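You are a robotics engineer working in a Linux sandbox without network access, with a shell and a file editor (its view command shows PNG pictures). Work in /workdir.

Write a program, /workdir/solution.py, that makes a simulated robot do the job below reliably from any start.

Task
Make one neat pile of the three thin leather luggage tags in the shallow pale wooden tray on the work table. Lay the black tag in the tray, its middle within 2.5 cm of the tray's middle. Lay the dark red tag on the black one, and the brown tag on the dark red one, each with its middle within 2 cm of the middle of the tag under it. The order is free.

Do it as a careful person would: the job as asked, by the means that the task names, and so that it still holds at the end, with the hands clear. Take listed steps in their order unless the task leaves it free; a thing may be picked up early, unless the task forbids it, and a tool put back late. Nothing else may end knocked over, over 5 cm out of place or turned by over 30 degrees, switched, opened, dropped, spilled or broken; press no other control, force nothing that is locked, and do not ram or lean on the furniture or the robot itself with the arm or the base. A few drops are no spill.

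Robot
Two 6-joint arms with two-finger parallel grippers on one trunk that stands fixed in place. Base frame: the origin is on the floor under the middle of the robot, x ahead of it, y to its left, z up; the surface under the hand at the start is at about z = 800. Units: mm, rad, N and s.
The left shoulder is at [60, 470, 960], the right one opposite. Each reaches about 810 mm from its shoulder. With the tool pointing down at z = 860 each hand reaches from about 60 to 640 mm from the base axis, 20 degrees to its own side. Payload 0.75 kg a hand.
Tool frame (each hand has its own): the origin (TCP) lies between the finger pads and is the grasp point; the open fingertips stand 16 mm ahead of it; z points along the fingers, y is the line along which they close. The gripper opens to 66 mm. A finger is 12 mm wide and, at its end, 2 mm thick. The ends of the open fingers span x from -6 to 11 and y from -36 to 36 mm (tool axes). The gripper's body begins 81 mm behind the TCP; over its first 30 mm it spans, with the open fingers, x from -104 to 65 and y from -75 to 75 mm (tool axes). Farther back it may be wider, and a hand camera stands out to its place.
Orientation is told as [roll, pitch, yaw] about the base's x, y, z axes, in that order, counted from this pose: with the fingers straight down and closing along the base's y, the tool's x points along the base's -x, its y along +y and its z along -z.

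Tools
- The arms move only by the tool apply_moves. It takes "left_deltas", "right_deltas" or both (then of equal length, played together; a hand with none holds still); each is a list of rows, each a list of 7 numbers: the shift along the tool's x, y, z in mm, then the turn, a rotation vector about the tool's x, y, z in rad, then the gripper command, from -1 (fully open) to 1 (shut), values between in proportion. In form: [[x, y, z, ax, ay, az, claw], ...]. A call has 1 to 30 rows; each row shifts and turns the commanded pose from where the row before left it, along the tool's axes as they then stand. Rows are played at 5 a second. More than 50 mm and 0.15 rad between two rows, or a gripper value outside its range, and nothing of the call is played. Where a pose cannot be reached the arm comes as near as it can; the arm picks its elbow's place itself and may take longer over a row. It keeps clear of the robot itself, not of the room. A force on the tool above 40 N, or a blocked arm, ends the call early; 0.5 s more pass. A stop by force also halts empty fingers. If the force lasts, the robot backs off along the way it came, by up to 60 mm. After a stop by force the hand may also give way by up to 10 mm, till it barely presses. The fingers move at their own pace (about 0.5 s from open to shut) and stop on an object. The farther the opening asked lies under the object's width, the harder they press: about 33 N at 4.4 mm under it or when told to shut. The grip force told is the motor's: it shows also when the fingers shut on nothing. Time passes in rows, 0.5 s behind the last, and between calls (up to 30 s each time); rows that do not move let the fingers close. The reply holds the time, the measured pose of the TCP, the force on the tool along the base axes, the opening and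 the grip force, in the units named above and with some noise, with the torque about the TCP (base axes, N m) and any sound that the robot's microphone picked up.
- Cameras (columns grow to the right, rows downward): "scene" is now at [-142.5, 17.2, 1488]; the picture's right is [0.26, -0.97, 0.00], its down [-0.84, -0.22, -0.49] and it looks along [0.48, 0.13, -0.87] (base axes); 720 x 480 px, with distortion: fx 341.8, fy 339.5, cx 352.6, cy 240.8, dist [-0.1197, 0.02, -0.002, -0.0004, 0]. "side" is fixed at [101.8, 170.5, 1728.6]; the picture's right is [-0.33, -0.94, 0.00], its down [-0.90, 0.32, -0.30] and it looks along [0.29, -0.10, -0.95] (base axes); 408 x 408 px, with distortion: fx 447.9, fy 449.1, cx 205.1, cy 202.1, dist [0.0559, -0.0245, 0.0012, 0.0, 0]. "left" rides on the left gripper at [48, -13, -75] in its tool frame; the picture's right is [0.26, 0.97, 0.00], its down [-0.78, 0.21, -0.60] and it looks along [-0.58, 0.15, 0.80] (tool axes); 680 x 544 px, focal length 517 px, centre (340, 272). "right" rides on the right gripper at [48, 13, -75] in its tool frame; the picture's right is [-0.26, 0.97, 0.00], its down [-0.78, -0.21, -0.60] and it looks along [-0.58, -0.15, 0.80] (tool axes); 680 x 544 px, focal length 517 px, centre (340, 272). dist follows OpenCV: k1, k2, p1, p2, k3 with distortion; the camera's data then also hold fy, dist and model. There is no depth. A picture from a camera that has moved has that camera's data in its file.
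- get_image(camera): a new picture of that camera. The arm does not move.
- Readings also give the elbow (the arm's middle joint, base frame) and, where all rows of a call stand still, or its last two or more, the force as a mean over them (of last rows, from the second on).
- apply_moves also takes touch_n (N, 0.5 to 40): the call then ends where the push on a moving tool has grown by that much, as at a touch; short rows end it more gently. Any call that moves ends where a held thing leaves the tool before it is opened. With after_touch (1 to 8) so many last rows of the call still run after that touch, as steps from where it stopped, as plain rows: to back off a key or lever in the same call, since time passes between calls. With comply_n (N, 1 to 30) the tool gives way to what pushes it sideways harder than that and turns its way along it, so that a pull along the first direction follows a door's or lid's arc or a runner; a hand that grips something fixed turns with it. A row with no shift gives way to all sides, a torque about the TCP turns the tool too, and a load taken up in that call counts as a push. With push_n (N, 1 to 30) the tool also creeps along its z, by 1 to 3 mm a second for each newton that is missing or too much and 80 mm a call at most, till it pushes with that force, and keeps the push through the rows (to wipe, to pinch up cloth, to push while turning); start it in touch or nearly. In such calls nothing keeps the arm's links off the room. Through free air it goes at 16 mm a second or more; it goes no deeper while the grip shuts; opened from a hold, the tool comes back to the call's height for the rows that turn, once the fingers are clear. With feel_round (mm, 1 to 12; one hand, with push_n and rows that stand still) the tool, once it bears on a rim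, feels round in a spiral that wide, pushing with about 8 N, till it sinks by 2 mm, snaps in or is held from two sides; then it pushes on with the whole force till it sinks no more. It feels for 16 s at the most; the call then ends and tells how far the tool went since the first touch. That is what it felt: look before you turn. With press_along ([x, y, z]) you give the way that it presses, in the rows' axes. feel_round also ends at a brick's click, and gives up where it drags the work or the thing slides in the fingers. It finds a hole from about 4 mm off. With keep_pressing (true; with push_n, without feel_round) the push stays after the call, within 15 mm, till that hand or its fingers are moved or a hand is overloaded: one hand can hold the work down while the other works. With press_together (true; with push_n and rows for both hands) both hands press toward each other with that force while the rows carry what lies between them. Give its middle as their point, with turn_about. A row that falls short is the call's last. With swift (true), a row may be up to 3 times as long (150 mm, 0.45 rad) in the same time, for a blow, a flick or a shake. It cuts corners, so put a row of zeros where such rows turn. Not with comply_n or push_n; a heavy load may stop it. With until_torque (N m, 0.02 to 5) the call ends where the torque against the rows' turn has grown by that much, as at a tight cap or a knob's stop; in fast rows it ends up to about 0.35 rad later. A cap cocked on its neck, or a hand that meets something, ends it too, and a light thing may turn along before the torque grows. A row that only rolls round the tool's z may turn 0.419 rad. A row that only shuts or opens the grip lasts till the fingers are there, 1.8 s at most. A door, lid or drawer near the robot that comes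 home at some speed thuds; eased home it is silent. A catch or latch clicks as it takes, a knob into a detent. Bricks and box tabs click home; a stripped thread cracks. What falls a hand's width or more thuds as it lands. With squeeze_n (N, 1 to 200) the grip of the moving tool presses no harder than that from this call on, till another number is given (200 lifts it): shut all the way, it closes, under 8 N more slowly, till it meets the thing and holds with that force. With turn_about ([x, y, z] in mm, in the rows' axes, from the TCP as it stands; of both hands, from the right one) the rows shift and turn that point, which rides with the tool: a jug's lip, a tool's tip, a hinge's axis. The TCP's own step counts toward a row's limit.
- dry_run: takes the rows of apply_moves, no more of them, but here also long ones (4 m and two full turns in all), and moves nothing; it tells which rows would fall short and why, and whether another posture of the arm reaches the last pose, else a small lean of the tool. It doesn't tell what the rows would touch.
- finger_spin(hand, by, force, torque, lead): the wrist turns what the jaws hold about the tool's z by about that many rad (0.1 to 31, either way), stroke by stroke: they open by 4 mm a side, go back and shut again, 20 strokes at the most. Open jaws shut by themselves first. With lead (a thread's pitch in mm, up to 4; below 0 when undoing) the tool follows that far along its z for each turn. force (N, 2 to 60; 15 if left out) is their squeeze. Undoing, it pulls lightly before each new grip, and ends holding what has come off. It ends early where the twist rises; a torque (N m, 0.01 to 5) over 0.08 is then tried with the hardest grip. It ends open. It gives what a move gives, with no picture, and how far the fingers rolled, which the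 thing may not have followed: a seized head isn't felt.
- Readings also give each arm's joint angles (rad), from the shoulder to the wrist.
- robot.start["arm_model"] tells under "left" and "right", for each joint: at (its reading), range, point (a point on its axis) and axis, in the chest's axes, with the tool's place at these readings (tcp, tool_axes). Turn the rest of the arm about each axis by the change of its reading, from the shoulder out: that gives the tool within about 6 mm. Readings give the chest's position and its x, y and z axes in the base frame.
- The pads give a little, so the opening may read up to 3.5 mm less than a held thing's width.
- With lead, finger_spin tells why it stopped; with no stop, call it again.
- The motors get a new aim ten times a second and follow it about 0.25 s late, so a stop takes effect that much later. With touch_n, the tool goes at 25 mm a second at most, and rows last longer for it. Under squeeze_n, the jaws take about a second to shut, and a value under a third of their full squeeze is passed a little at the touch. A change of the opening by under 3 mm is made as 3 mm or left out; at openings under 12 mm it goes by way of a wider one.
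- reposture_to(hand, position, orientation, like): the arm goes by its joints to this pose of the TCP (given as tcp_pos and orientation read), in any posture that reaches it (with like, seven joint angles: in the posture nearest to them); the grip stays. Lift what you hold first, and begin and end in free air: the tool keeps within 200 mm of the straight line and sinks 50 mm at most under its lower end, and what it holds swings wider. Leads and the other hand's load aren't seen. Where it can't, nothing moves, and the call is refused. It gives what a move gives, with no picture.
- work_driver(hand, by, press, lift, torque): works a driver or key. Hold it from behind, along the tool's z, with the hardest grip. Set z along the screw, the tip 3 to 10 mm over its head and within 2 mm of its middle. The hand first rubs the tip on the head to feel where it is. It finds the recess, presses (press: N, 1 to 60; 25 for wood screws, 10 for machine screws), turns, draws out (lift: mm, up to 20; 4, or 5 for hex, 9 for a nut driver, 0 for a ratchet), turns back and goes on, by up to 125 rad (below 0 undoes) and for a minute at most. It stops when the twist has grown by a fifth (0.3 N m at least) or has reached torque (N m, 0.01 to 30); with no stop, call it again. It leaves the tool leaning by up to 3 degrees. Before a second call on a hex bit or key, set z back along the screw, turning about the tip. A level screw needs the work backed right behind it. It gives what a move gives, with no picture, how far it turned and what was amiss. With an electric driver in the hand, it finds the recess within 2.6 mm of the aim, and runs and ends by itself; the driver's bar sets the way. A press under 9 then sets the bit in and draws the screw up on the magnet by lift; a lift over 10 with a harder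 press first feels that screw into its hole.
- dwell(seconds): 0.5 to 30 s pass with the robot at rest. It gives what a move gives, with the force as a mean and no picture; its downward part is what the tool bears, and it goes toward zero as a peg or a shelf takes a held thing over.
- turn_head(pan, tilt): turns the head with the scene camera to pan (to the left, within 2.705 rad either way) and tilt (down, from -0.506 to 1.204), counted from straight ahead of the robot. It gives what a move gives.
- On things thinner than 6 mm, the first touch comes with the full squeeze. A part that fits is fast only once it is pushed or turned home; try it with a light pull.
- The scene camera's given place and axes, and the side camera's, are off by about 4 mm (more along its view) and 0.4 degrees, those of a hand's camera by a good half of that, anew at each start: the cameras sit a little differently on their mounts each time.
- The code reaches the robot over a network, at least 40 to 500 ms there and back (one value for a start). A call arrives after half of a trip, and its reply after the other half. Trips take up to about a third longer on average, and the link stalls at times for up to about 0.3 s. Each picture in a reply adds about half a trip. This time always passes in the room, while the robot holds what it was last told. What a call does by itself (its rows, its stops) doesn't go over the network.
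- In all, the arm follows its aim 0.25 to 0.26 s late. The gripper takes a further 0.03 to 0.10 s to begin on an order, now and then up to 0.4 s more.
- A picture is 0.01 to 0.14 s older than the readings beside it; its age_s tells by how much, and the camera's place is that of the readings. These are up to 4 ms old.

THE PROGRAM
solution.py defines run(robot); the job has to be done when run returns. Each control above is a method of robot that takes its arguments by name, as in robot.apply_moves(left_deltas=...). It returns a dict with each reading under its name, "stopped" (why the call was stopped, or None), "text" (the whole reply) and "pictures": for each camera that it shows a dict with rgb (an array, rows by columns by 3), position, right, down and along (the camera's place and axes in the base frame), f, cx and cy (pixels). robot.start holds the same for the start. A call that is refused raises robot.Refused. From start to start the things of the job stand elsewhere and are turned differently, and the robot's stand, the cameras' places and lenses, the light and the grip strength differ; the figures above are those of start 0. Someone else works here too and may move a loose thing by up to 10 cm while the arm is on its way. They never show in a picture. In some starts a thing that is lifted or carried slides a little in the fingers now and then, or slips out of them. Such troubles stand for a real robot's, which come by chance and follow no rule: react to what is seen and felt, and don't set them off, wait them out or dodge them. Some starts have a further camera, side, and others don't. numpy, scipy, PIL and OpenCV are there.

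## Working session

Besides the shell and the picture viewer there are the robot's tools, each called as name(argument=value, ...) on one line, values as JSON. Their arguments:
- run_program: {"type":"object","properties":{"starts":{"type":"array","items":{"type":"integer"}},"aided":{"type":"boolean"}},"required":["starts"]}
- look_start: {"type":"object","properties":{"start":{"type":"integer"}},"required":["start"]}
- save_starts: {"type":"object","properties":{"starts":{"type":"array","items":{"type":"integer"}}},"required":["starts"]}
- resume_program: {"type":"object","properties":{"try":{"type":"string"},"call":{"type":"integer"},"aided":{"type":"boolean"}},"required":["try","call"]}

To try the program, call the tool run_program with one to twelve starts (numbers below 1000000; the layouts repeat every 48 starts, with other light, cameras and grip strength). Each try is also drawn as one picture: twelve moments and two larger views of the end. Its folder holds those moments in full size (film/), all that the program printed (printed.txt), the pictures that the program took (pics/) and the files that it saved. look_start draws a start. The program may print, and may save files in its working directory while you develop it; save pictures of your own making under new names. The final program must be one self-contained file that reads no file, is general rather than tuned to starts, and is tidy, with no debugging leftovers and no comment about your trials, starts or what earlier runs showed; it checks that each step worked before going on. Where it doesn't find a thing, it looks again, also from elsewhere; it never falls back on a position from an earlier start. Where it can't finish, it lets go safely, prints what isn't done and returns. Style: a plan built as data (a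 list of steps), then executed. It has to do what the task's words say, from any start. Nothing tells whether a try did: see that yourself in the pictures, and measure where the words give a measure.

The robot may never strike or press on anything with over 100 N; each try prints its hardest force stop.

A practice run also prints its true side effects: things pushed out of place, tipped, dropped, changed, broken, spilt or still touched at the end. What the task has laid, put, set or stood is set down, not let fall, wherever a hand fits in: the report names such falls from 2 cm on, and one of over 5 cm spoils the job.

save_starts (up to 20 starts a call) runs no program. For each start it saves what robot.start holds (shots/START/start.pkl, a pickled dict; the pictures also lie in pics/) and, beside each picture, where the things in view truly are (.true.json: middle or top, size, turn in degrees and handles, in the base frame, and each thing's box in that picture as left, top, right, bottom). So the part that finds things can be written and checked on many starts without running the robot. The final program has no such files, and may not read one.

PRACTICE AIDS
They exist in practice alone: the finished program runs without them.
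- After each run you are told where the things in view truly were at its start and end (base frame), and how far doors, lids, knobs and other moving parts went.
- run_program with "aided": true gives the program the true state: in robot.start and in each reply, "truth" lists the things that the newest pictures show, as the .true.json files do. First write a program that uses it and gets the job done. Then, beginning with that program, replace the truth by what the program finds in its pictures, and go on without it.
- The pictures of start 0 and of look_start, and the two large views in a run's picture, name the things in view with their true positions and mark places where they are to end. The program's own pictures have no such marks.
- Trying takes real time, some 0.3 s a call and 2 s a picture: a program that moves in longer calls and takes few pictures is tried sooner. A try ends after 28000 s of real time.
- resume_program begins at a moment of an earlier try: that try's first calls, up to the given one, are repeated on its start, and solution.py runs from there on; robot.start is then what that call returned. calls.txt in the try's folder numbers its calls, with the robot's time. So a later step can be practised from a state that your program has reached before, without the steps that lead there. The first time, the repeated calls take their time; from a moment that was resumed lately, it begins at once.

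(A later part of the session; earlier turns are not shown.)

```bash
cd /workdir; grep -v truth runs/004_start0/log.txt | sed 's/  */ /g' | cut -c1-150 | sed -n '5,52p'; echo ...; grep -v 'truth\| go ' runs/004_start0/log.txt | sed 's/  */ /g' | cut -c1-170 | tail -n +24 | grep -v 'rim score'
```

```text
[6] survey tray [516.5 113.1 800. ] ypr[85.5 0. 0. ] {'dark red': (array([522.5, -74.5]), -90), 'brown': (array([456.1, 328. ]), -92), 'black': (array
[6] PLAN lay on pile black left end0 lean20 short9 [516.5 113.1 804. ] ypr[-94.5 0. 0. ]; lay aside dark red right end3 lean20 short9 [410. -60. 800.]
[6] STEP pick black left end0 lean20 short9 
[7] go l [338.4 400.1 968.5] err [-1.6 0.1 -1.5] [ 0.6 0.6 -0.1] F [-8.1, 3.5, -3.2] gap 66.0 t 12.8
[8] calibrate left True [ 41.3 -13.2 -90.5]
[9] go l [290.5 209. 870.4] err [ 0.5 -1.5 -0.1] [-0.1 -0.5 -0.1] F [1.0, 1.5, 5.1] gap 55.0 t 16.3
[10] sight [290.7 123.9 804. ] ypr[-88.4 -2.1 -1.3] hand in tag [-82.6 0.5 69.6] ypr[ -1.9 -17.9 0.6]
[11] go l [289.9 156.7 831.2] err [-0.1 2. 1. ] [ 0.4 -0.2 0.2] F [-7.3, 9.4, 3.7] gap 55.0 t 18.3
[12] sight [291.7 127.5 802.4] ypr[-88.3 -1.6 -1.3] hand in tag [-28.4 -1.6 29.6] ypr[ 0.3 -20.1 -0.9]
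[13] go l [291.6 147.3 810.9] err [ 0.4 3.2 -0.7] [0.2 0.2 0.1] F [-6.7, 9.1, 4.7] gap 55.0 t 20.0
[14] go l [292.4 142.2 812.1] err [ 1.2 -1.9 0.5] [-0.1 0. 0.1] F [-7.5, 9.4, 2.0] gap 55.0 t 21.2
[15] go l [290.5 142.1 811.4] err [-0.7 -1.9 -0.2] [-0.4 -0. -0.5] F [9.4, -9.0, -4.9] gap 55.0 t 22.3
[16] go l [291.4 145.4 810.1] err [ 0.2 1.4 -1.5] [ 0.4 -0. -0.1] F [8.3, -9.7, -6.4] gap 55.0 t 23.4
[17] sight [292.2 128.4 802.3] ypr[-88.1 -1.6 -1.2] hand in tag [-16.8 -0.4 8.2] ypr[ 0.2 -19.6 -1.2]
[18] go l [291.8 138.8 807.3] err [-0.1 1.3 1.2] [0.1 0. 0.2] F [-7.2, 8.6, 4.0] gap 55.0 t 25.1
[19] go l [292.1 137.3 803.7] err [ 0.1 -0.1 2.1] [0.1 0.1 0.6] F [-7.9, 11.1, 8.0] gap 54.7 t 26.5
[20] sight [292.3 128.9 802.1] ypr[-88.1 -1.4 -1.2] hand in tag [-8.4 0.1 1.8] ypr[ 0.9 -20.1 -1.2]
[21] go l [293.4 135.7 803.7] err [ 1.5 -2.2 2.8] [-0.6 -0.3 0.4] F [-5.1, 7.6, 13.3] gap 54.5 t 28.0
[22] sight [292.2 129. 802.3] ypr[-88.1 -1.5 -1.2] hand in tag [-6.6 1.5 1.6] ypr[ 0.6 -20.6 -0.9]
[23] go l [293.7 136. 803.3] err [ 1.8 -1.9 2.7] [-0.4 -0.7 -0.5] F [0.4, 2.5, 16.5] gap 54.5 t 29.6
[24] sight [292.5 128.9 802.1] ypr[-88. -1.5 -1.2] hand in tag [-7.1 1.4 1.4] ypr[ -0.5 -20.4 -0.5]
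[25] go l [293.6 136.2 803.3] err [ 1.4 -1.7 3.4] [-0.4 -0.7 -0.8] F [-1.8, 3.1, 15.5] gap 55.0 t 31.4
[26] sight [292.5 129. 802.1] ypr[-88. -1.5 -1.2] hand in tag [-7.2 1.3 1.4] ypr[ -0.6 -20.4 -0.5]
[27] open_to 0 gap 43.2 18.7 [297. 136.6 803.3]
[27] offset left [2.5 1.2 2.1] [-1.5 1.1 2. ]
[28] go l [287.2 143. 816.7] err [ -9.8 6.4 -15.3] [1.9 2.2 0.1] F [-0.3, 0.4, -10.8] gap 43.0 t 34.6
[29] go l [298.8 136.2 832.7] err [ 1.8 -0.4 0.7] [-0. -0.4 0.3] F [-0.1, -0.9, -9.4] gap 43.0 t 35.9
[30] hold [-8.2 -0.4 1.1] ypr[ 0.7 -20. 0.1]
[30] STEP lay on pile black left end0 lean20 short9 [516.5 113.1 804. ] ypr[-94.5 0. 0. ]
[31] go l [373.3 174.1 834.3] err [-1. -1.1 2.3] [-0.7 0.4 0. ] F [-12.0, 6.0, 0.7] gap 43.0 t 38.6
[32] go l [448.4 213. 832.2] err [-1.3 -1.2 0.2] [-0. 0.2 -0. ] F [-14.5, 5.5, 1.0] gap 43.0 t 40.9
[33] go l [525.4 253.2 831.5] err [ 0.4 -0. -0.5] [-0. 0.2 0.2] F [-18.1, 5.4, 0.4] gap 43.0 t 43.3
[34] rim score 0.0352
[34] base [516.5 113.1 800. ] ypr[85.5 0. 0. ] now [516.2 110.6 800. ] ypr[85. 0. 0.]
[35] go l [520.4 187.8 829.7] err [-1.8 -0.1 -2.3] [ 0.3 -0.2 -0.2] F [-15.4, 8.3, 0.9] gap 43.0 t 46.2
[36] go l [519.4 122.6 830.8] err [ 0.4 0. -1.2] [ 0.1 -0. -0.1] F [-19.0, 12.6, -0.1] gap 43.0 t 48.1
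[37] hold [-8.2 -0.4 1.1] ypr[ 0.7 -20. 0.1]
[38] go l [520. 121.1 817.9] err [ 1.1 -1.4 1.9] [0.2 0. 0.1] F [3.3, -0.4, 5.1] gap 43.0 t 50.1
[39] go l [519. 124.3 811. ] err [ 0. 1.7 -5. ] [-0.2 0.3 0.2] F [19.7, -11.6, -2.8] gap 43.0 t 51.2
[40] go l [517.5 124.6 813. ] err [-1.4 2. -3. ] [ 0.3 0.4 -0.1] F [-3.9, 2.0, -8.0] gap 43.0 t 52.3
[41] go l [519.6 120. 815.6] err [ 0.7 -2.6 4.5] [-0.1 -0.2 0.2] F [-14.1, 9.7, 1.7] gap 43.0 t 53.4
[42] go l [519.4 123.5 811.4] err [ 0.5 0.9 -2.3] [ 0. -0.1 0. ] F [8.1, -5.4, 2.3] gap 43.0 t 54.5
[43] go l [519.7 123.5 811.1] err [0.8 0.9 1.6] [-0.1 -0.1 0.1] F [7.5, -4.7, 3.1] gap 43.0 t 55.7
[44] go l [518.6 122.3 810.9] err [-0.3 -0.3 1.7] [-0.1 -0.2 -0.2] F [3.2, -1.3, 3.6] gap 43.0 t 56.8
[45] go l [520. 120.9 811.1] err [ 1.1 -1.7 2.1] [-0.3 -0.2 0.2] F [-18.9, 10.8, 1.7] gap 43.0 t 58.0
[46] touched [ 0.4 -1.4 5.5] [-0.2 0.1 0.2]
[47] open_to 57.0 gap 57.0 0.0 [519.5 121.4 812.4]
[48] go l [516.4 124. 821.1] err [-3.1 2.6 -5.3] [ 0.7 0.6 -0.5] F [-0.5, -0.2, -7.7] gap 57.0 t 61.5
...
[51] STEP check pile black 
[53] survey tray [516.5 113.1 800. ] ypr[85.5 0. 0. ] {'dark red': (array([522.6, -74.5]), -88), 'brown': (array([455.8, 328. ]), -93), 'black': (array([523.9, 113.4]), -
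[53] offset left [-1.2 -2.2 4.3] [-2.6 1.2 2.2]
[53] STEP pick dark red right end3 lean20 short9 
[55] calibrate right True [ 41. 14.5 -92.7]
[57] sight [527.9 -64.1 795.9] ypr[-93.3 0.3 3.5] hand in tag [90.7 4.4 71.8] ypr[-177.1 -19.1 5.7]
[59] sight [521.4 -63.1 798.3] ypr[-92.9 0.7 3.5] hand in tag [29.8 12.2 24.7] ypr[179.8 -19.7 -0.3]
[62] sight [519.7 -63.7 798.3] ypr[-92.9 0.7 3.4] hand in tag [15.5 2.4 9.4] ypr[179.7 -19.9 1.1]
[66] sight [519.4 -64. 798.3] ypr[-92.9 0.6 3.4] hand in tag [16.1 -0.2 8.7] ypr[179.4 -20. 1.5]
[69] sight [518.9 -63.9 798.6] ypr[-92.9 0.7 3.4] hand in tag [8.6 2.7 1.5] ypr[179.8 -19.8 0.5]
[71] sight [519.1 -63.8 798.4] ypr[-92.9 0.7 3.3] hand in tag [6.6 1.6 1.5] ypr[179.6 -20.5 0.7]
[73] sight [519. -63.9 798.4] ypr[-93. 0.8 3.3] hand in tag [6.8 1.2 1.5] ypr[-179.9 -20.5 0.7]
[75] sight [518.9 -64. 798.4] ypr[-93. 0.7 3.4] hand in tag [6.9 1. 1.4] ypr[-179.7 -20.5 0.4]
[76] open_to 0 gap 43.0 18.4 [518.9 -73.2 799.7]
[76] offset right [-3.7 10.5 -1.6] [ 0.7 -3.4 -4.5]
[79] hold [ 8.3 -0.3 1.5] ypr[179.7 -19.5 0.7]
[79] STEP lay aside dark red right end3 lean20 short9 [410. -60. 800.] ypr[-90. 0. 0.]
[82] hold [ 8.3 -0.3 1.8] ypr[179.8 -20.7 0.9]
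[93] touched [-2.3 -0.4 2.3] [-0.4 0.3 -0.3]
[94] open_to 57.0 gap 57.0 0.0 [399.2 -58.4 800.4]
[98] sight [406.6 -49.9 798.8] ypr[-94.6 1.1 3.4] hand in tag [28.4 4.3 33.7] ypr[179.9 -20.8 0.8]
[100] survey tray [516.5 113.1 800. ] ypr[85. 0. 0.] {'dark red': (array([407.1, -60.4]), -92), 'black': (array([523.9, 113.3]), -94), 'brown': (array([455.8, 328.5]), -9
[100] STEP pick dark red left end0 lean26 short9 
[102] sight [405.1 -62.2 805.9] ypr[-91.1 -2.2 -1.5] hand in tag [-92. 4.9 61.8] ypr[ -0.3 -22.7 -0. ]
[104] sight [406.3 -59.5 804.7] ypr[-91. -2.1 -1.5] hand in tag [-33.5 0.5 28.7] ypr[ 0.1 -26.2 -0.8]
[109] sight [406.8 -58.5 804.5] ypr[-91.1 -2. -1.6] hand in tag [-18.5 -1.9 5.6] ypr[ 1. -25.6 -1.5]
[114] sight [406.8 -58.7 804.5] ypr[-91.1 -2. -1.6] hand in tag [-17.5 -2. 10.5] ypr[ 0.2 -26. -1.3]
[119] sight [406.6 -58.3 804.3] ypr[-91.1 -2. -1.6] hand in tag [-16.2 -0.7 10.1] ypr[ 0.6 -25.9 -1.2]
[122] sight [407.1 -57.9 804.4] ypr[-91.2 -2. -1.6] hand in tag [-7.7 0.6 1.7] ypr[ 0.7 -26.2 -1.2]
[124] sight [407.1 -58. 804.4] ypr[-91.2 -2. -1.7] hand in tag [-6.7 1.4 1.5] ypr[ 0.6 -26.7 -0.9]
[126] sight [407.1 -57.8 804.4] ypr[-91.1 -1.9 -1.7] hand in tag [-7. 1. 1.4] ypr[ -0.1 -26.5 -0.7]
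[128] sight [406.9 -57.8 803.9] ypr[-91.1 -1.9 -1.6] hand in tag [-7.2 0.8 1.1] ypr[ -0.6 -26.3 -0.1]
[129] open_to 0 gap 43.0 18.8 [409.8 -49.4 805.2]
[129] offset left [-0.2 2.6 3.9] [-1.9 1.6 0.3]
[132] hold [-8.5 -0.4 1.2] ypr[ 0.1 -25. -0.2]
[132] STEP lay on pile dark red left end0 lean26 short9 [516.5 113.1 804. ] ypr[-94.5 0. 0. ]
[137] base [520.1 112.8 804. ] ypr[-94.5 0. 0. ] now [520.2 113. 804. ] ypr[-94.5 0. 0. ]
[140] hold [-8.5 -0.4 4.1] ypr[ 0.1 -29.5 -0.1]
[148] touched [-0.6 -2.6 12.8] [-0.2 0.5 -0.3]
[149] open_to 57.0 gap 56.8 0.1 [519.8 115.5 830. ]
[153] sight [520.5 105.8 816. ] ypr[-92.2 -2.9 -0.5] hand in tag [-42.4 -1.1 32.6] ypr[ 0.6 -29.7 -0.6]
[153] STEP check pile dark red 
[159] overhang -0.0 [514.4 107.4 809. ] ypr[-97.5 0. 0. ]
[159] survey tray [512.5 113.5 800. ] ypr[85.5 0. 0. ] {'dark red': (array([522.7, 109.2]), -98), 'brown': (array([451.6, 327.5]), -92)} ['black', 'dark red']
[159] offset left [ 6.2 -1.6 7. ] [-2.8 0.7 5.3]
[159] STEP pick brown left end0 lean20 short9 
[161] sight [460.2 320.6 805.6] ypr[-88.7 -3.1 0.2] hand in tag [-84.9 -1.5 68.1] ypr[ -2.1 -16.9 -1.8]
[163] sight [459. 324.1 803.1] ypr[-88.5 -2.8 -0.1] hand in tag [-24.2 1.7 31.6] ypr[ -0. -20.1 -1. ]
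[168] sight [459.2 325.9 802.9] ypr[-88.3 -2.6 -0.1] hand in tag [-13.7 0.7 8.4] ypr[ 0.5 -20.2 -1.1]
[171] sight [459.1 326.3 802.8] ypr[-88.2 -2.5 -0.1] hand in tag [-9.1 -0.8 1.8] ypr[ 0.2 -20.1 -1.2]
[173] sight [459.5 326.4 802.7] ypr[-88.3 -2.6 -0.1] hand in tag [-8.8 -0.6 1.7] ypr[ 0.6 -20. -1. ]
[175] sight [459.3 326.4 802.7] ypr[-88.3 -2.5 -0.1] hand in tag [-8.8 -0.4 1.7] ypr[ 0.2 -20. -0.9]
[177] sight [459.6 326.3 802.7] ypr[-88.3 -2.5 -0.2] hand in tag [-8.7 0.7 1.6] ypr[ 0.1 -20. -0.8]
[178] open_to 0 gap 43.0 18.7 [464.7 334.9 803.7]
[178] offset left [ 7.9 -1.2 2.7] [-2.5 0.2 3.2]
[181] hold [-8.7 -0.4 1.3] ypr[ 0.3 -19.8 -0.2]
[181] STEP lay on pile brown left end0 lean20 short9 [516.5 113.1 804. ] ypr[-94.5 0. 0. ]
[184] base [514.4 107.4 809. ] ypr[-97.5 0. 0. ] now [514.4 107.4 809. ] ypr[-97.5 0. 0. ]
[187] hold [-8.7 -0.4 1.3] ypr[ 0.3 -19.8 -0.2]
[198] touched [-1.8 0. -3.3] [ 0.1 0.3 -0.3]
[199] open_to 57.0 gap 57.3 0.3 [516.8 116. 818.5]
[203] sight [511.2 105.5 818.6] ypr[-92.7 -2.9 -0.9] hand in tag [-33.8 9.7 31.2] ypr[ 1. -20.1 0.2]
[203] STEP check pile brown 
[205] overhang 2.1 [508.1 107.8 814. ] ypr[-96. 0. 0.]
[205] survey tray [512.5 113.5 800. ] ypr[85.5 0. 0. ] {'brown': (array([521. , 110.6]), -96)} ['black', 'dark red', 'brown']
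[205] offset left [ 3.1 -2.3 4.6] [-2.8 1.2 3.3]
```

```bash
cd /workdir && cat mk.sh && wc -l src/* && cat src/a_head.py src/b_see.py
```

```text
#!/bin/bash
cd /workdir
if [ "$1" = final ]; then cat src/[a-f]_*.py > solution.py; else cat src/[a-z]_*.py > solution.py; fi
  149 src/a_head.py
  168 src/b_see.py
  114 src/c_eye.py
  147 src/d_arm.py
  125 src/e_plan.py
  276 src/f_job.py
   48 src/z_dev.py
 1027 total
"""Pile the black, the dark red and the brown luggage tag in the wooden tray.

The head camera surveys the table and a plan, a list of steps, is made from what it shows.
Each step checks its own result; when one fails, the table is surveyed and planned anew.
The fine work is guided by the hand cameras, which read a tag's pose from its white label.

Lengths are in mm and poses are 4 x 4 matrices. A tag's frame has its origin in the middle
of its underside, x toward its pointed end and z up.
"""
from collections import namedtuple
from contextlib import suppress
from itertools import islice, product, takewhile

import cv2
import numpy as np
from scipy.ndimage import map_coordinates
from scipy.optimize import least_squares
from scipy.spatial.transform import Rotation

DEG = np.pi / 180
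HANDS = ("left", "right")
PILE = ("black", "dark red", "brown")

TABLE_Z = 800.0
TRAY_HALF = np.array([100.0, 65.0])
TRAY_RIM, TRAY_FLOOR = 12.0, 4.0
TAG_HALF = np.array([42.0, 22.0])
TAG_THICK = 5.0
TAG_OUTLINE = np.array([[-42, -22], [28, -22], [42, -12], [42, 12], [28, 22], [-42, 22]], float)
LABEL_MIDDLE = np.array([-14.0, 0.0, TAG_THICK])
LABEL_HALF = np.array([18.5, 16.5])
SQUARE = np.array([[-1, -1], [1, -1], [1, 1], [-1, 1]], float)
LABEL = LABEL_MIDDLE + np.c_[SQUARE * LABEL_HALF, np.zeros(4)]

# A hand's frame has the tool's axes; its origin lies between the fingertips' camera-side
# corners, which are the lowest points of a hand that leans.
TCP_TO_HAND = np.array([8.0, 0.0, 16.0])
POINTING_DOWN = np.diag([-1.0, 1.0, -1.0, 1.0])
FINGER_OUTLINE = np.array([[2.8, 37.1, -10], [0, 33.2, 0], [-10, 33.1, 0], [-11.8, 33.2, -10]])
WIDE_OPEN, PICK_OPENING, RELEASE_OPENING = 66.0, 55.0, 57.0
SQUEEZE = 20.0
LEANS = np.array([20, 26, 32, 37, 42, 46]) * DEG
CARRY_HEIGHT = 32.0
MOST_PLANS = 6

# Log red/green, log blue/green and log green, each counted from the table's wood.
TINTS = {"wood": (0.0, 0.0, 0.0), "label": (-0.18, 0.30, 0.25), "black": (-0.15, 0.33, -0.83),
         "dark red": (0.50, 0.33, -0.83), "brown": (0.20, 0.06, -0.46)}
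TINT_SPREAD = np.array([0.07, 0.09, 0.22])

# A grip holds a tag by its long edges: the hand faces along the tag (end 0) or against it
# (end pi), leans forward to reach farther, and takes hold that far short of the middle.
Grip = namedtuple("Grip", "hand end lean short")
Step = namedtuple("Step", "action colour grip goal", defaults=(None, None))


class Setback(Exception):
    """A step did not do what it should."""


# ------------------------------------------------------------------ geometry

def frame(place=(0, 0, 0), turn=(0, 0, 0)):
    pose = np.eye(4)
    pose[:3, :3] = cv2.Rodrigues(np.array(turn, float))[0]
    pose[:3, 3] = place
    return pose


def flat(xy, z, yaw):
    return frame((xy[0], xy[1], z), (0, 0, yaw))


def yaw_of(pose):
    return np.arctan2(pose[1, 0], pose[0, 0])


def wrap(angle):
    return (angle + np.pi) % (2 * np.pi) - np.pi


def transform(pose, points):
    return np.asarray(points) @ pose[:3, :3].T + pose[:3, 3]


def at_height(points, z):
    points = np.asarray(points, float)
    return np.concatenate([points, np.full(points.shape[:-1] + (1,), z)], axis=-1)


def difference(a, b):
    """The shift and the turn, along the outer axes, that lead from pose a to pose b."""
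    turn = Rotation.from_matrix(b[:3, :3] @ a[:3, :3].T).as_rotvec()
    return np.r_[b[:3, 3] - a[:3, 3], turn]


def changed(pose, change):
    result = frame(turn=change[3:]) @ pose
    result[:3, 3] = pose[:3, 3] + change[:3]
    return result


def apart(a, b):
    return np.linalg.norm(a[:2, 3] - b[:2, 3])


def grid(xs, ys):
    return np.stack(np.meshgrid(xs, ys, indexing="ij"), axis=-1).astype(float)


def outside(pose, half, points):
    """How far points lie outside a rectangle, seen from above; below zero inside it."""
    c, s = np.cos(yaw_of(pose)), np.sin(yaw_of(pose))
    over = np.abs((np.asarray(points)[..., :2] - pose[:2, 3]) @ [[c, -s], [s, c]]) - half
    return np.linalg.norm(np.maximum(over, 0), axis=-1) + np.minimum(over.max(axis=-1), 0)


def lifted(pose, height):
    return frame((0, 0, height)) @ pose


def at_level(pose, z):
    return lifted(pose, z - pose[2, 3])


def backed(hand, distance):
    """A hand's pose drawn back level, against the way it faces."""
    ahead = np.cross(hand[:3, 1], (0, 0, 1))
    return frame(-distance * ahead / np.linalg.norm(ahead)) @ hand


def holding(tag, grip):
    """The pose of the hand that has this grip on the tag."""
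    return (tag @ frame(turn=(0, 0, grip.end)) @ frame((-grip.short, 0, 0), (0, -grip.lean, 0))
            @ POINTING_DOWN)


def between(start, goal, stride, turn):
    """Poses along the straight way from start to goal, the goal included."""
    change = difference(start, goal)
    count = int(max(np.linalg.norm(change[:3]) / stride, np.linalg.norm(change[3:]) / turn)) + 1
    return [changed(start, change * (k + 1) / count) for k in range(count)]


def border(tag):
    corners = at_height(TAG_OUTLINE, 0)
    return transform(tag, np.linspace(corners, np.roll(corners, 1, axis=0), 6).reshape(-1, 3))


# ------------------------------------------------------------------ pictures

class View:
    """A picture together with its camera."""

    def __init__(self, picture):
        self.rgb = picture["rgb"]
        self.place = np.array(picture["position"], float)
        self.axes = np.array([picture["right"], picture["down"], picture["along"]], float).T
        self.focal = np.array([picture["f"], picture.get("fy", picture["f"])])
        self.centre = np.array([picture["cx"], picture["cy"]]) - 0.5
        self.lens = np.array(picture.get("dist", np.zeros(5)), float)

    def pixels(self, points):
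        local = (points - self.place) @ self.axes
        depth = np.maximum(local[..., 2], 1e-3)
        x, y = np.clip(local[..., 0] / depth, -2, 2), np.clip(local[..., 1] / depth, -2, 2)
        k1, k2, p1, p2, k3 = self.lens
        r = x * x + y * y
        gain = 1 + r * (k1 + r * (k2 + r * k3))
        bent = np.stack([x * gain + 2 * p1 * x * y + p2 * (r + 2 * x * x),
                         y * gain + 2 * p2 * x * y + p1 * (r + 2 * y * y)], axis=-1)
        return np.where(r[..., None] < 2.5, bent * self.focal + self.centre, -1000.0)

    def colours(self, points):
        """The colours at a two-dimensional array of points; black outside the picture."""
        return cv2.remap(self.rgb, self.pixels(points).astype(np.float32), None, cv2.INTER_LINEAR)


def tint(rgb):
    red, green, blue = np.moveaxis(np.log(np.maximum(rgb, 8.0)), -1, 0)
    return np.stack([red - green, blue - green, green], axis=-1)


def bright_patches(rgb):
    """The outlines of all patches that are whiter than what surrounds them."""
    white = cv2.GaussianBlur(rgb.min(axis=2), (0, 0), 1)
    for level in range(60, 250, 15):
        mask = (white > level).astype(np.uint8)
        for outline in cv2.findContours(mask, cv2.RETR_LIST, cv2.CHAIN_APPROX_NONE)[0]:
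            if len(outline) > 60 and cv2.contourArea(outline, True) < -400:
                yield outline


class TableMap:
    """The table as one picture shows it, redrawn from straight above at a pixel a mm."""

    CORNER = np.array([130, -620])
    POINTS = grid(np.arange(130, 850), np.arange(-620, 620))

    def __init__(self, view):
        self.view = view
        self.rgb = view.colours(at_height(self.POINTS, TABLE_Z + TAG_THICK))
        some = self.rgb[::6, ::6]
        hue, saturation, value = cv2.split(cv2.cvtColor(some, cv2.COLOR_RGB2HSV))
        wooden = (hue > 11) & (hue < 31) & (saturation > 45) & (value > 100)
        self.wood = tint(np.median(some[wooden], axis=0) if wooden.any() else some.mean((0, 1)))

    def kinds(self, rgb):
        """For each kind of surface, how well the colours fit it, from 0 to 1."""
        off = (tint(rgb)[..., None, :] - self.wood - list(TINTS.values())) / TINT_SPREAD
        weight = 1 / (1 + (off ** 2).sum(axis=-1)) ** 2
        return dict(zip(TINTS, np.moveaxis(weight / weight.sum(-1, keepdims=True), -1, 0)))

    def kinds_at(self, points):
        return self.kinds(self.view.colours(points))

    def label_places(self):
        groups = []
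        for outline in bright_patches(self.rgb):
            (column, row), sides, _ = cv2.minAreaRect(outline)
            filled = cv2.contourArea(outline) / (sides[0] * sides[1])
            if 25 < min(sides) and max(sides) < 48 and filled > 0.8:
                place = self.CORNER + (row, column)
                near = [group for group in groups if np.linalg.norm(group[0] - place) < 10]
                if near:
                    near[0].append(place)
                else:
                    groups.append([place])
        return [np.median(group, axis=0) for group in groups]

    def tags(self):
        """The tags whose labels show, by colour, each taken to lie on the table."""
        spots = grid(np.arange(-41, 42, 2), np.arange(-21, 22, 2)).reshape(-1, 2)
        leather = ((np.abs(spots - LABEL_MIDDLE[:2]) > LABEL_HALF + 2).any(axis=1)
                   & (spots[:, 0] + 1.4 * np.abs(spots[:, 1]) < 58))
        spots = at_height(spots[leather], TAG_THICK / 2)
        best = {}
        for place in self.label_places():
            poses = [flat(place, TABLE_Z + TAG_THICK, yaw) @ frame(-LABEL_MIDDLE)
                     for yaw in np.arange(0, 360, 1.5) * DEG]
            kinds = self.kinds_at(np.array([transform(pose, spots) for pose in poses]))
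            fits = np.array([kinds[colour].mean(axis=1) for colour in PILE])
            colour = PILE[fits.max(axis=1).argmax()]
            fit = fits.max()
            if fit > best.get(colour, (0.5,))[0]:
                turn = (fits[PILE.index(colour)] + fits.sum(axis=0)).argmax()
                if self.wood_around(poses[turn]) > 0.35:
                    best[colour] = fit, poses[turn]
        return {colour: pose for colour, (_, pose) in best.items()}

    def wood_around(self, tag):
        points = transform(tag, at_height(grid(np.arange(-63, 64, 3), np.arange(-42, 43, 3)), 0))
        return self.kinds_at(points)["wood"][outside(tag, TAG_HALF, points) > 8].mean()

    def raised(self, tag, height):
        """Where a tag that was taken to lie on the table is, if it lies that much higher."""
        sight = self.view.place - tag[:3, 3]
        return frame(sight * height / sight[2]) @ tag

    def overhang(self, top, count):
        """How far any leather sticks out from under the top of a pile of so many tags."""
        spots = grid(np.arange(-75, 76, 1.5), np.arange(-54, 55, 1.5))
        points = transform(top, at_height(spots, TAG_THICK))
        kinds = self.kinds_at(points)
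        beyond = np.min([outside(self.raised(top, depth), TAG_HALF, points)
                         for depth in np.linspace(0, count * TAG_THICK, 6)], axis=0)
        leather = (sum(kinds[colour] for colour in PILE[:count]) > 0.6) | (beyond < 0)
        leather = cv2.morphologyEx(leather.astype(np.uint8), cv2.MORPH_OPEN, np.ones((7, 7)))
        parts = cv2.connectedComponents(leather)[1]
        return beyond[parts == parts[len(parts) // 2, parts.shape[1] // 2]].max()

    def room(self):
        """Places on the table, and how far the bare wood reaches round each."""
        bare = self.kinds(cv2.blur(self.rgb, (4, 4))[::4, ::4])["wood"] > 0.3
        bare = cv2.medianBlur(bare.astype(np.uint8), 5)
        reach = 4 * cv2.distanceTransform(bare, cv2.DIST_L2, 5)
        return self.POINTS[::20, ::20].reshape(-1, 2), reach[::5, ::5].ravel()

    def tray(self):
        """The tray's pose: where thin lines in the wood form a rectangle of its size."""
        _, rough = self.best_rim((490, 0), 560, 2.5, np.arange(0, 180, 2.5) * DEG)
        score, pose = self.best_rim(rough[:2, 3], 125, 1.0, yaw_of(rough) + np.arange(-3, 3.1, 0.5) * DEG)
        self.score = score
        return pose if score > 0.014 else None

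    def best_rim(self, middle, radius, cell, yaws):
        steps = np.arange(-radius, radius + cell / 2, cell)
        points = at_height(grid(steps, steps) + middle, TABLE_Z + 0.6 * TRAY_RIM)
        rgb = self.view.colours(points).astype(np.float32)
        tints = tint(cv2.GaussianBlur(rgb, (0, 0), 3 / cell)) - self.wood
        wooden = (np.abs(tints - (0, 0, -0.1)) < (0.16, 0.25, 0.55)).all(axis=-1)
        size = 2 * round(5 / cell) + 1
        wooden = cv2.erode(wooden.astype(np.float32), np.ones((size, size)))
        shade = np.log(rgb.sum(axis=2) + 30)
        lines = wooden * (cv2.GaussianBlur(shade, (0, 0), 1.2 / cell)
                          - cv2.GaussianBlur(shade, (0, 0), 3.0 / cell))
        best = -1.0, None
        centre = (len(steps) - 1) / 2
        half = np.round((TRAY_HALF - 2) / cell).astype(int)
        for yaw in yaws:
            turning = cv2.getRotationMatrix2D((centre, centre), -yaw / DEG, 1)
            turned = cv2.warpAffine(np.dstack([lines, wooden]), turning, lines.shape)
            score = 0
            for axis in (0, 1):
                image = turned.transpose(1, 0, 2) if axis else turned
                along, shown = cv2.split(cv2.blur(image, (int(0.8 * half[1 - axis]) | 1, 1)))
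                energy = cv2.GaussianBlur(along ** 2, (1, 0), sigmaX=0, sigmaY=2.5 / cell)
                evidence = np.log(np.sqrt(energy) + 0.002 + 0.004 * (1 - shown))
                for across, way in SQUARE.astype(int):
                    part = np.roll(evidence, (across * half[axis], way * (half[1 - axis] // 2)), (0, 1))
                    score = score + (part.T if axis else part) / 8
            i, j = np.unravel_index(score.argmax(), score.shape)
            if np.exp(score[i, j]) > best[0]:
                best = np.exp(score[i, j]), flat(middle, TABLE_Z, yaw) @ frame((steps[i], steps[j], 0))
        return best
```

```bash
cd /workdir && cat src/c_eye.py src/d_arm.py
```

```text
def edge_line(grey, start, end, reach=4.0):
    """The straight edge near the line from start to end, and how far it is from straight."""
    length = np.linalg.norm(end - start)
    points = start + np.linspace(0.12, 0.88, max(8, int(length)))[:, None] * (end - start)
    normal = (end - start)[::-1] * (-1, 1) / length
    offsets = np.arange(-reach, reach + 0.1, 0.5)
    probes = points[:, None] + offsets[:, None] * normal
    slope = np.diff(map_coordinates(grey, [probes[..., 1], probes[..., 0]], order=1, mode="nearest"))
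    slope *= np.sign(slope.sum())
    slope = np.maximum(slope - 0.3 * slope.max(axis=1, keepdims=True), 0) + 1e-9
    points += (slope @ (offsets[1:] - 0.25) / slope.sum(axis=1))[:, None] * normal
    dx, dy, x, y = cv2.fitLine(points.astype(np.float32), cv2.DIST_HUBER, 0.5, 0.01, 0.01).ravel()
    line = np.array([-dy, dx, dy * x - dx * y], float)
    return line, np.percentile(np.abs(points @ line[:2] + line[2]), 85)


def crossing(line, other):
    point = np.cross(line, other)
    return point[:2] / (point[2] or 1e-9)


def quadrangles(rgb):
    """The corners of all white four-sided patches that lie wholly in the picture."""
    grey = rgb.mean(axis=2)
    found = []
    for outline in bright_patches(rgb):
        corners = cv2.approxPolyDP(outline, 0.025 * cv2.arcLength(outline, True), True)
        if len(corners) != 4 or not cv2.isContourConvex(corners):
            continue
        corners = corners[:, 0].astype(float)
        if any(np.linalg.norm(corners.mean(0) - other.mean(0)) < 5 for other in found):
            continue
        for _ in range(2):
            lines, bends = zip(*(edge_line(grey, corners[i - 1], corners[i]) for i in range(4)))
            refined = np.array([crossing(lines[i], lines[(i + 1) % 4]) for i in range(4)])
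            if np.abs(refined - corners).max() > 25:
                break
            corners = refined
        else:
            middles = (corners + np.roll(corners, 1, axis=0)) / 2
            if max(bends) < 0.9 and (middles > 3).all() and (middles < np.array(grey.shape[::-1]) - 4).all():
                found.append(corners)
    return found


class HandEye:
    """A hand camera; all that it tells is in the frame of its tool."""

    def __init__(self, link, hand):
        self.link, self.hand = link, hand
        self.mount = None

    def view(self):
        view = View(self.link.call("get_image", camera=self.hand)["pictures"][self.hand])
        to_tool = np.linalg.inv(self.link.pose(self.hand))
        view.place, view.axes = transform(to_tool, view.place), to_tool[:3, :3] @ view.axes
        if self.mount:
            view.place, view.axes = self.mount
        return view

    def calibrate(self):
        """Find where the camera truly sits, from the outlines of the wide open fingertips."""
        if self.mount:
            return True
        view = self.view()
        grey = view.rgb[..., 0].astype(float)
        smooth = np.log(cv2.GaussianBlur(grey, (0, 0), 1.5) + 20)
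        shifts = grid(np.arange(-50, 51, 2), np.arange(-50, 51, 2)).reshape(-1, 1, 2)
        model, seen = [], []
        for side in (-1, 1):
            outline = FINGER_OUTLINE * (1, side, 1)
            chain = view.pixels(outline)
            contrast = 0
            for start, end in zip(chain, chain[1:]):
                normal = 3 * side * (end - start)[::-1] * (-1, 1) / np.linalg.norm(end - start)
                probes = np.linspace(start, end, 10)[1:-1] + shifts
                light, dark = (map_coordinates(smooth, (probes + way * normal).T[::-1], order=1)
                               for way in (1, -1))
                contrast = contrast + (light - dark).mean(axis=0)
            chain = chain + shifts[contrast.argmax()]
            lines, bends = zip(*(edge_line(grey, *ends, reach=7) for ends in zip(chain, chain[1:])))
            self.d2=getattr(self,'d2',[])+[lines[0]@[*chain[0],1]-lines[0]@[*chain[1],1],lines[2]@[*chain[3],1]-lines[2]@[*chain[2],1],max(bends)]
            if max(bends) > 1.0:
                return False
            model += [outline[1], outline[2]]
            seen += [crossing(*lines[:2]), crossing(*lines[1:])]
        fit = least_squares(lambda error: (view.pixels(np.array(model) - error) - seen).ravel(), np.zeros(3))
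        self.dbg=(view,seen,fit)
        if np.abs(fit.fun).max() < 4 and np.abs(fit.x).max() < 12:
            self.mount = view.place + fit.x, view.axes
        return bool(self.mount)


def tag_in_view(view, expected, within=40.0, turned=25 * DEG):
    """The pose of the tag that lies about where it is expected, from its label; else None."""
    def moved(change):
        return expected @ frame(LABEL_MIDDLE + change[:3], change[3:]) @ frame(-LABEL_MIDDLE)

    predicted = view.pixels(transform(expected, LABEL))
    best = within, None
    for corners in quadrangles(view.rgb):
        orders = [np.roll(way, k, axis=0) for way in (corners, corners[::-1]) for k in range(4)]
        corners = max(orders, key=lambda c: ((c - c.mean(0)) * (predicted - predicted.mean(0))).sum())

        def misfit(change):
            return np.r_[(view.pixels(transform(moved(change), LABEL)) - corners).ravel(), change[3:5]]

        fit = least_squares(misfit, np.zeros(6), x_scale=[1, 1, 1, 0.004, 0.004, 0.01], max_nfev=60)
        shift = np.linalg.norm(fit.x[:3])
        if np.abs(fit.fun[:8]).max() < 0.6 and np.linalg.norm(fit.x[3:]) < turned and shift < best[0]:
            best = shift, moved(fit.x)
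    return best[1]


# ------------------------------------------------------------------ the arms

class Link:
    """The robot, with its newest readings."""

    def __init__(self, robot):
        self.robot, self.reading = robot, dict(robot.start)

    def call(self, control, **arguments):
        try:
            reply = getattr(self.robot, control)(**arguments)
        except self.robot.Refused as refusal:
            raise Setback(f"{control} was refused: {refusal}") from refusal
        self.reading.update(reply)
        return reply

    def pose(self, hand):
        turn = Rotation.from_euler("xyz", self.reading[f"{hand}_orientation"]).as_rotvec()
        return frame(self.reading[f"{hand}_tcp_pos"], turn) @ POINTING_DOWN @ frame(TCP_TO_HAND)


class Arm:
    """One arm: what it reaches, and moves that allow for the lag of its soft joints."""

    FRICTION_LAG = np.array([3, 14, 5, 4, 4, 2]) * 1e-3
    WRIST_TO_TOOL = frame(turn=(0, -np.pi / 2, 0)) @ POINTING_DOWN

    def __init__(self, link, hand):
        self.link, self.hand = link, hand
        self.eye = HandEye(link, hand)
        model = link.reading["arm_model"][hand]
        chain = np.array([model["point"][1], model["point"][3], model["point"][5], model["tcp"]])
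        self.shoulder = chain[0] + link.reading["chest position"]
        self.upper, self.fore, tool = np.linalg.norm(np.diff(chain, axis=0), axis=1)
        self.wrist_to_hand = TCP_TO_HAND + (0, 0, tool)
        self.side = np.sign(self.shoulder[1])
        self.home = holding(flat((340, 400 * self.side), TABLE_Z + 170, -0.6 * self.side),
                            Grip(hand, 0, 10 * DEG, 0))
        self.command = self.pose()
        self.directions = np.zeros(6)
        self.opening = WIDE_OPEN

    def pose(self):
        return self.link.pose(self.hand)

    def gap(self):
        return self.link.reading[f"{self.hand}_finger_gap"]

    def stretch(self, pose):
        return transform(pose, -self.wrist_to_hand) - self.shoulder

    def joints(self, pose):
        """Waist, shoulder, elbow and the three wrist angles for a pose of the hand."""
        wrist = self.stretch(pose)
        span = np.linalg.norm(wrist)
        near, far = (np.arccos(min(1.0, (a * a + span * span - b * b) / (2 * a * span)))
                     for a, b in ((self.upper, self.fore), (self.fore, self.upper)))
        waist, slope = np.arctan2(wrist[1], wrist[0]), np.arccos(wrist[2] / span)
        forearm = frame(turn=(0, 0, waist)) @ frame(turn=(0, slope + far - np.pi / 2, 0))
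        w = forearm[:3, :3].T @ pose[:3, :3] @ self.WRIST_TO_TOOL[:3, :3].T
        return np.array([waist, slope - near, near + far, np.arctan2(w[1, 0], -w[2, 0]),
                         np.arccos(np.clip(w[0, 0], -1, 1)), np.arctan2(w[0, 1], w[0, 2])])

    def placed(self, joints):
        waist, shoulder, elbow, twist, bend, roll = joints
        return (frame(self.shoulder, (0, 0, waist)) @ frame(turn=(0, shoulder - np.pi / 2, 0))
                @ frame((self.upper, 0, 0), (0, elbow, 0)) @ frame((self.fore, 0, 0), (twist, 0, 0))
                @ frame(turn=(0, bend, 0)) @ frame(turn=(roll, 0, 0))
                @ self.WRIST_TO_TOOL @ frame(self.wrist_to_hand))

    def reaches(self, way, slack=0.0):
        """Whether a way stays clear of full stretch, joint limits and a straight wrist."""
        longest = 0.94 * (self.upper + self.fore) + slack
        if not all(130 - slack < np.linalg.norm(self.stretch(pose)) < longest for pose in way):
            return False
        poses = way[:1] + [p for a, b in zip(way, way[1:]) for p in between(a, b, 40, 0.25)]
        joints = np.array([self.joints(pose) for pose in poses])
        give = slack / 100
        return bool((np.abs(joints[:, [0, 3, 4, 5]]) < np.array([1.8, 2.2, 1.9, 2.7]) + give).all()
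                    and (joints[:, 4] > 0.3 - give).all()
                    and (np.abs(np.diff(joints, axis=0)) < 1.0).all())

    def play(self, poses, rest=1, **options):
        """Command the hand through these poses, and let it rest for some rows."""
        claw = 1 - 2 * self.opening / WIDE_OPEN
        way = [self.command]
        for pose in poses:
            way += between(way[-1], pose, 45, 0.14)
        way += [way[-1]] * rest
        tcps = [pose @ frame(-TCP_TO_HAND) for pose in way]
        rows = [difference(np.eye(4), np.linalg.inv(a) @ b).tolist() + [claw]
                for a, b in zip(tcps, tcps[1:])]
        for first in range(0, len(rows), 30):
            part = rows[first:first + 30]
            reply = self.link.call("apply_moves", **{f"{self.hand}_deltas": part}, **options)
            if reply["stopped"]:
                self.command, self.directions = self.pose(), np.zeros(6)
                raise Setback(reply["stopped"])
            self.command = way[first + len(part)]

    def go(self, *goals, stride=30.0):
        """Move through the goals, leading each joint by its friction and keeping the rest of the lag."""
        way = [self.pose()]
        for goal in goals:
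            way += between(way[-1], goal, stride, stride / 300)
        before = self.joints(way[0])
        lag = difference(self.placed(before + self.FRICTION_LAG * self.directions), self.command)
        lag = np.r_[np.clip(lag[:3], -35, 35), np.clip(lag[3:], -0.08, 0.08)]
        commands = []
        for pose in way[1:]:
            joints = self.joints(pose)
            turning = np.abs(joints - before) > 0.002
            self.directions = np.where(turning, np.sign(joints - before), self.directions)
            before = np.where(turning, joints, before)
            commands.append(changed(self.placed(joints + self.FRICTION_LAG * self.directions), lag))
        self.play(commands)

    def settle(self, goal, within, stride=12.0, tries=4):
        """Move to the goal and correct until the readings agree with it."""
        for _ in range(tries):
            self.go(goal, stride=stride)
            off = difference(self.pose(), goal)
            if np.linalg.norm(off[:3]) < within and np.linalg.norm(off[3:]) < within * 0.4 * DEG:
                return

    def open_to(self, opening):
        self.opening = opening
        self.play([], squeeze_n=SQUEEZE)

    def touch_down(self, goal, deepest):
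        """Sink over the goal in short steps until the hand no longer follows them."""
        step = np.linalg.norm(goal[:2, 3] - self.shoulder[:2]) / 300
        heights = [self.pose()[2, 3]]
        while heights[-1] > goal[2, 3] - deepest:
            self.go(at_level(goal, heights[-1] - step))
            heights.append(self.pose()[2, 3])
            if len(heights) > 4 and heights[-4] - heights[-1] < 0.9 * step:
                self.play([lifted(self.command, 3 * step)], rest=0)
                return
        raise Setback("nothing bore the tag where it was to be laid")

    def park(self):
        if np.linalg.norm(difference(self.pose(), self.home)[:3]) > 30:
            clear = at_level(backed(self.pose(), 20), max(self.pose()[2, 3], TABLE_Z + 110))
            self.go(clear, self.home)
```

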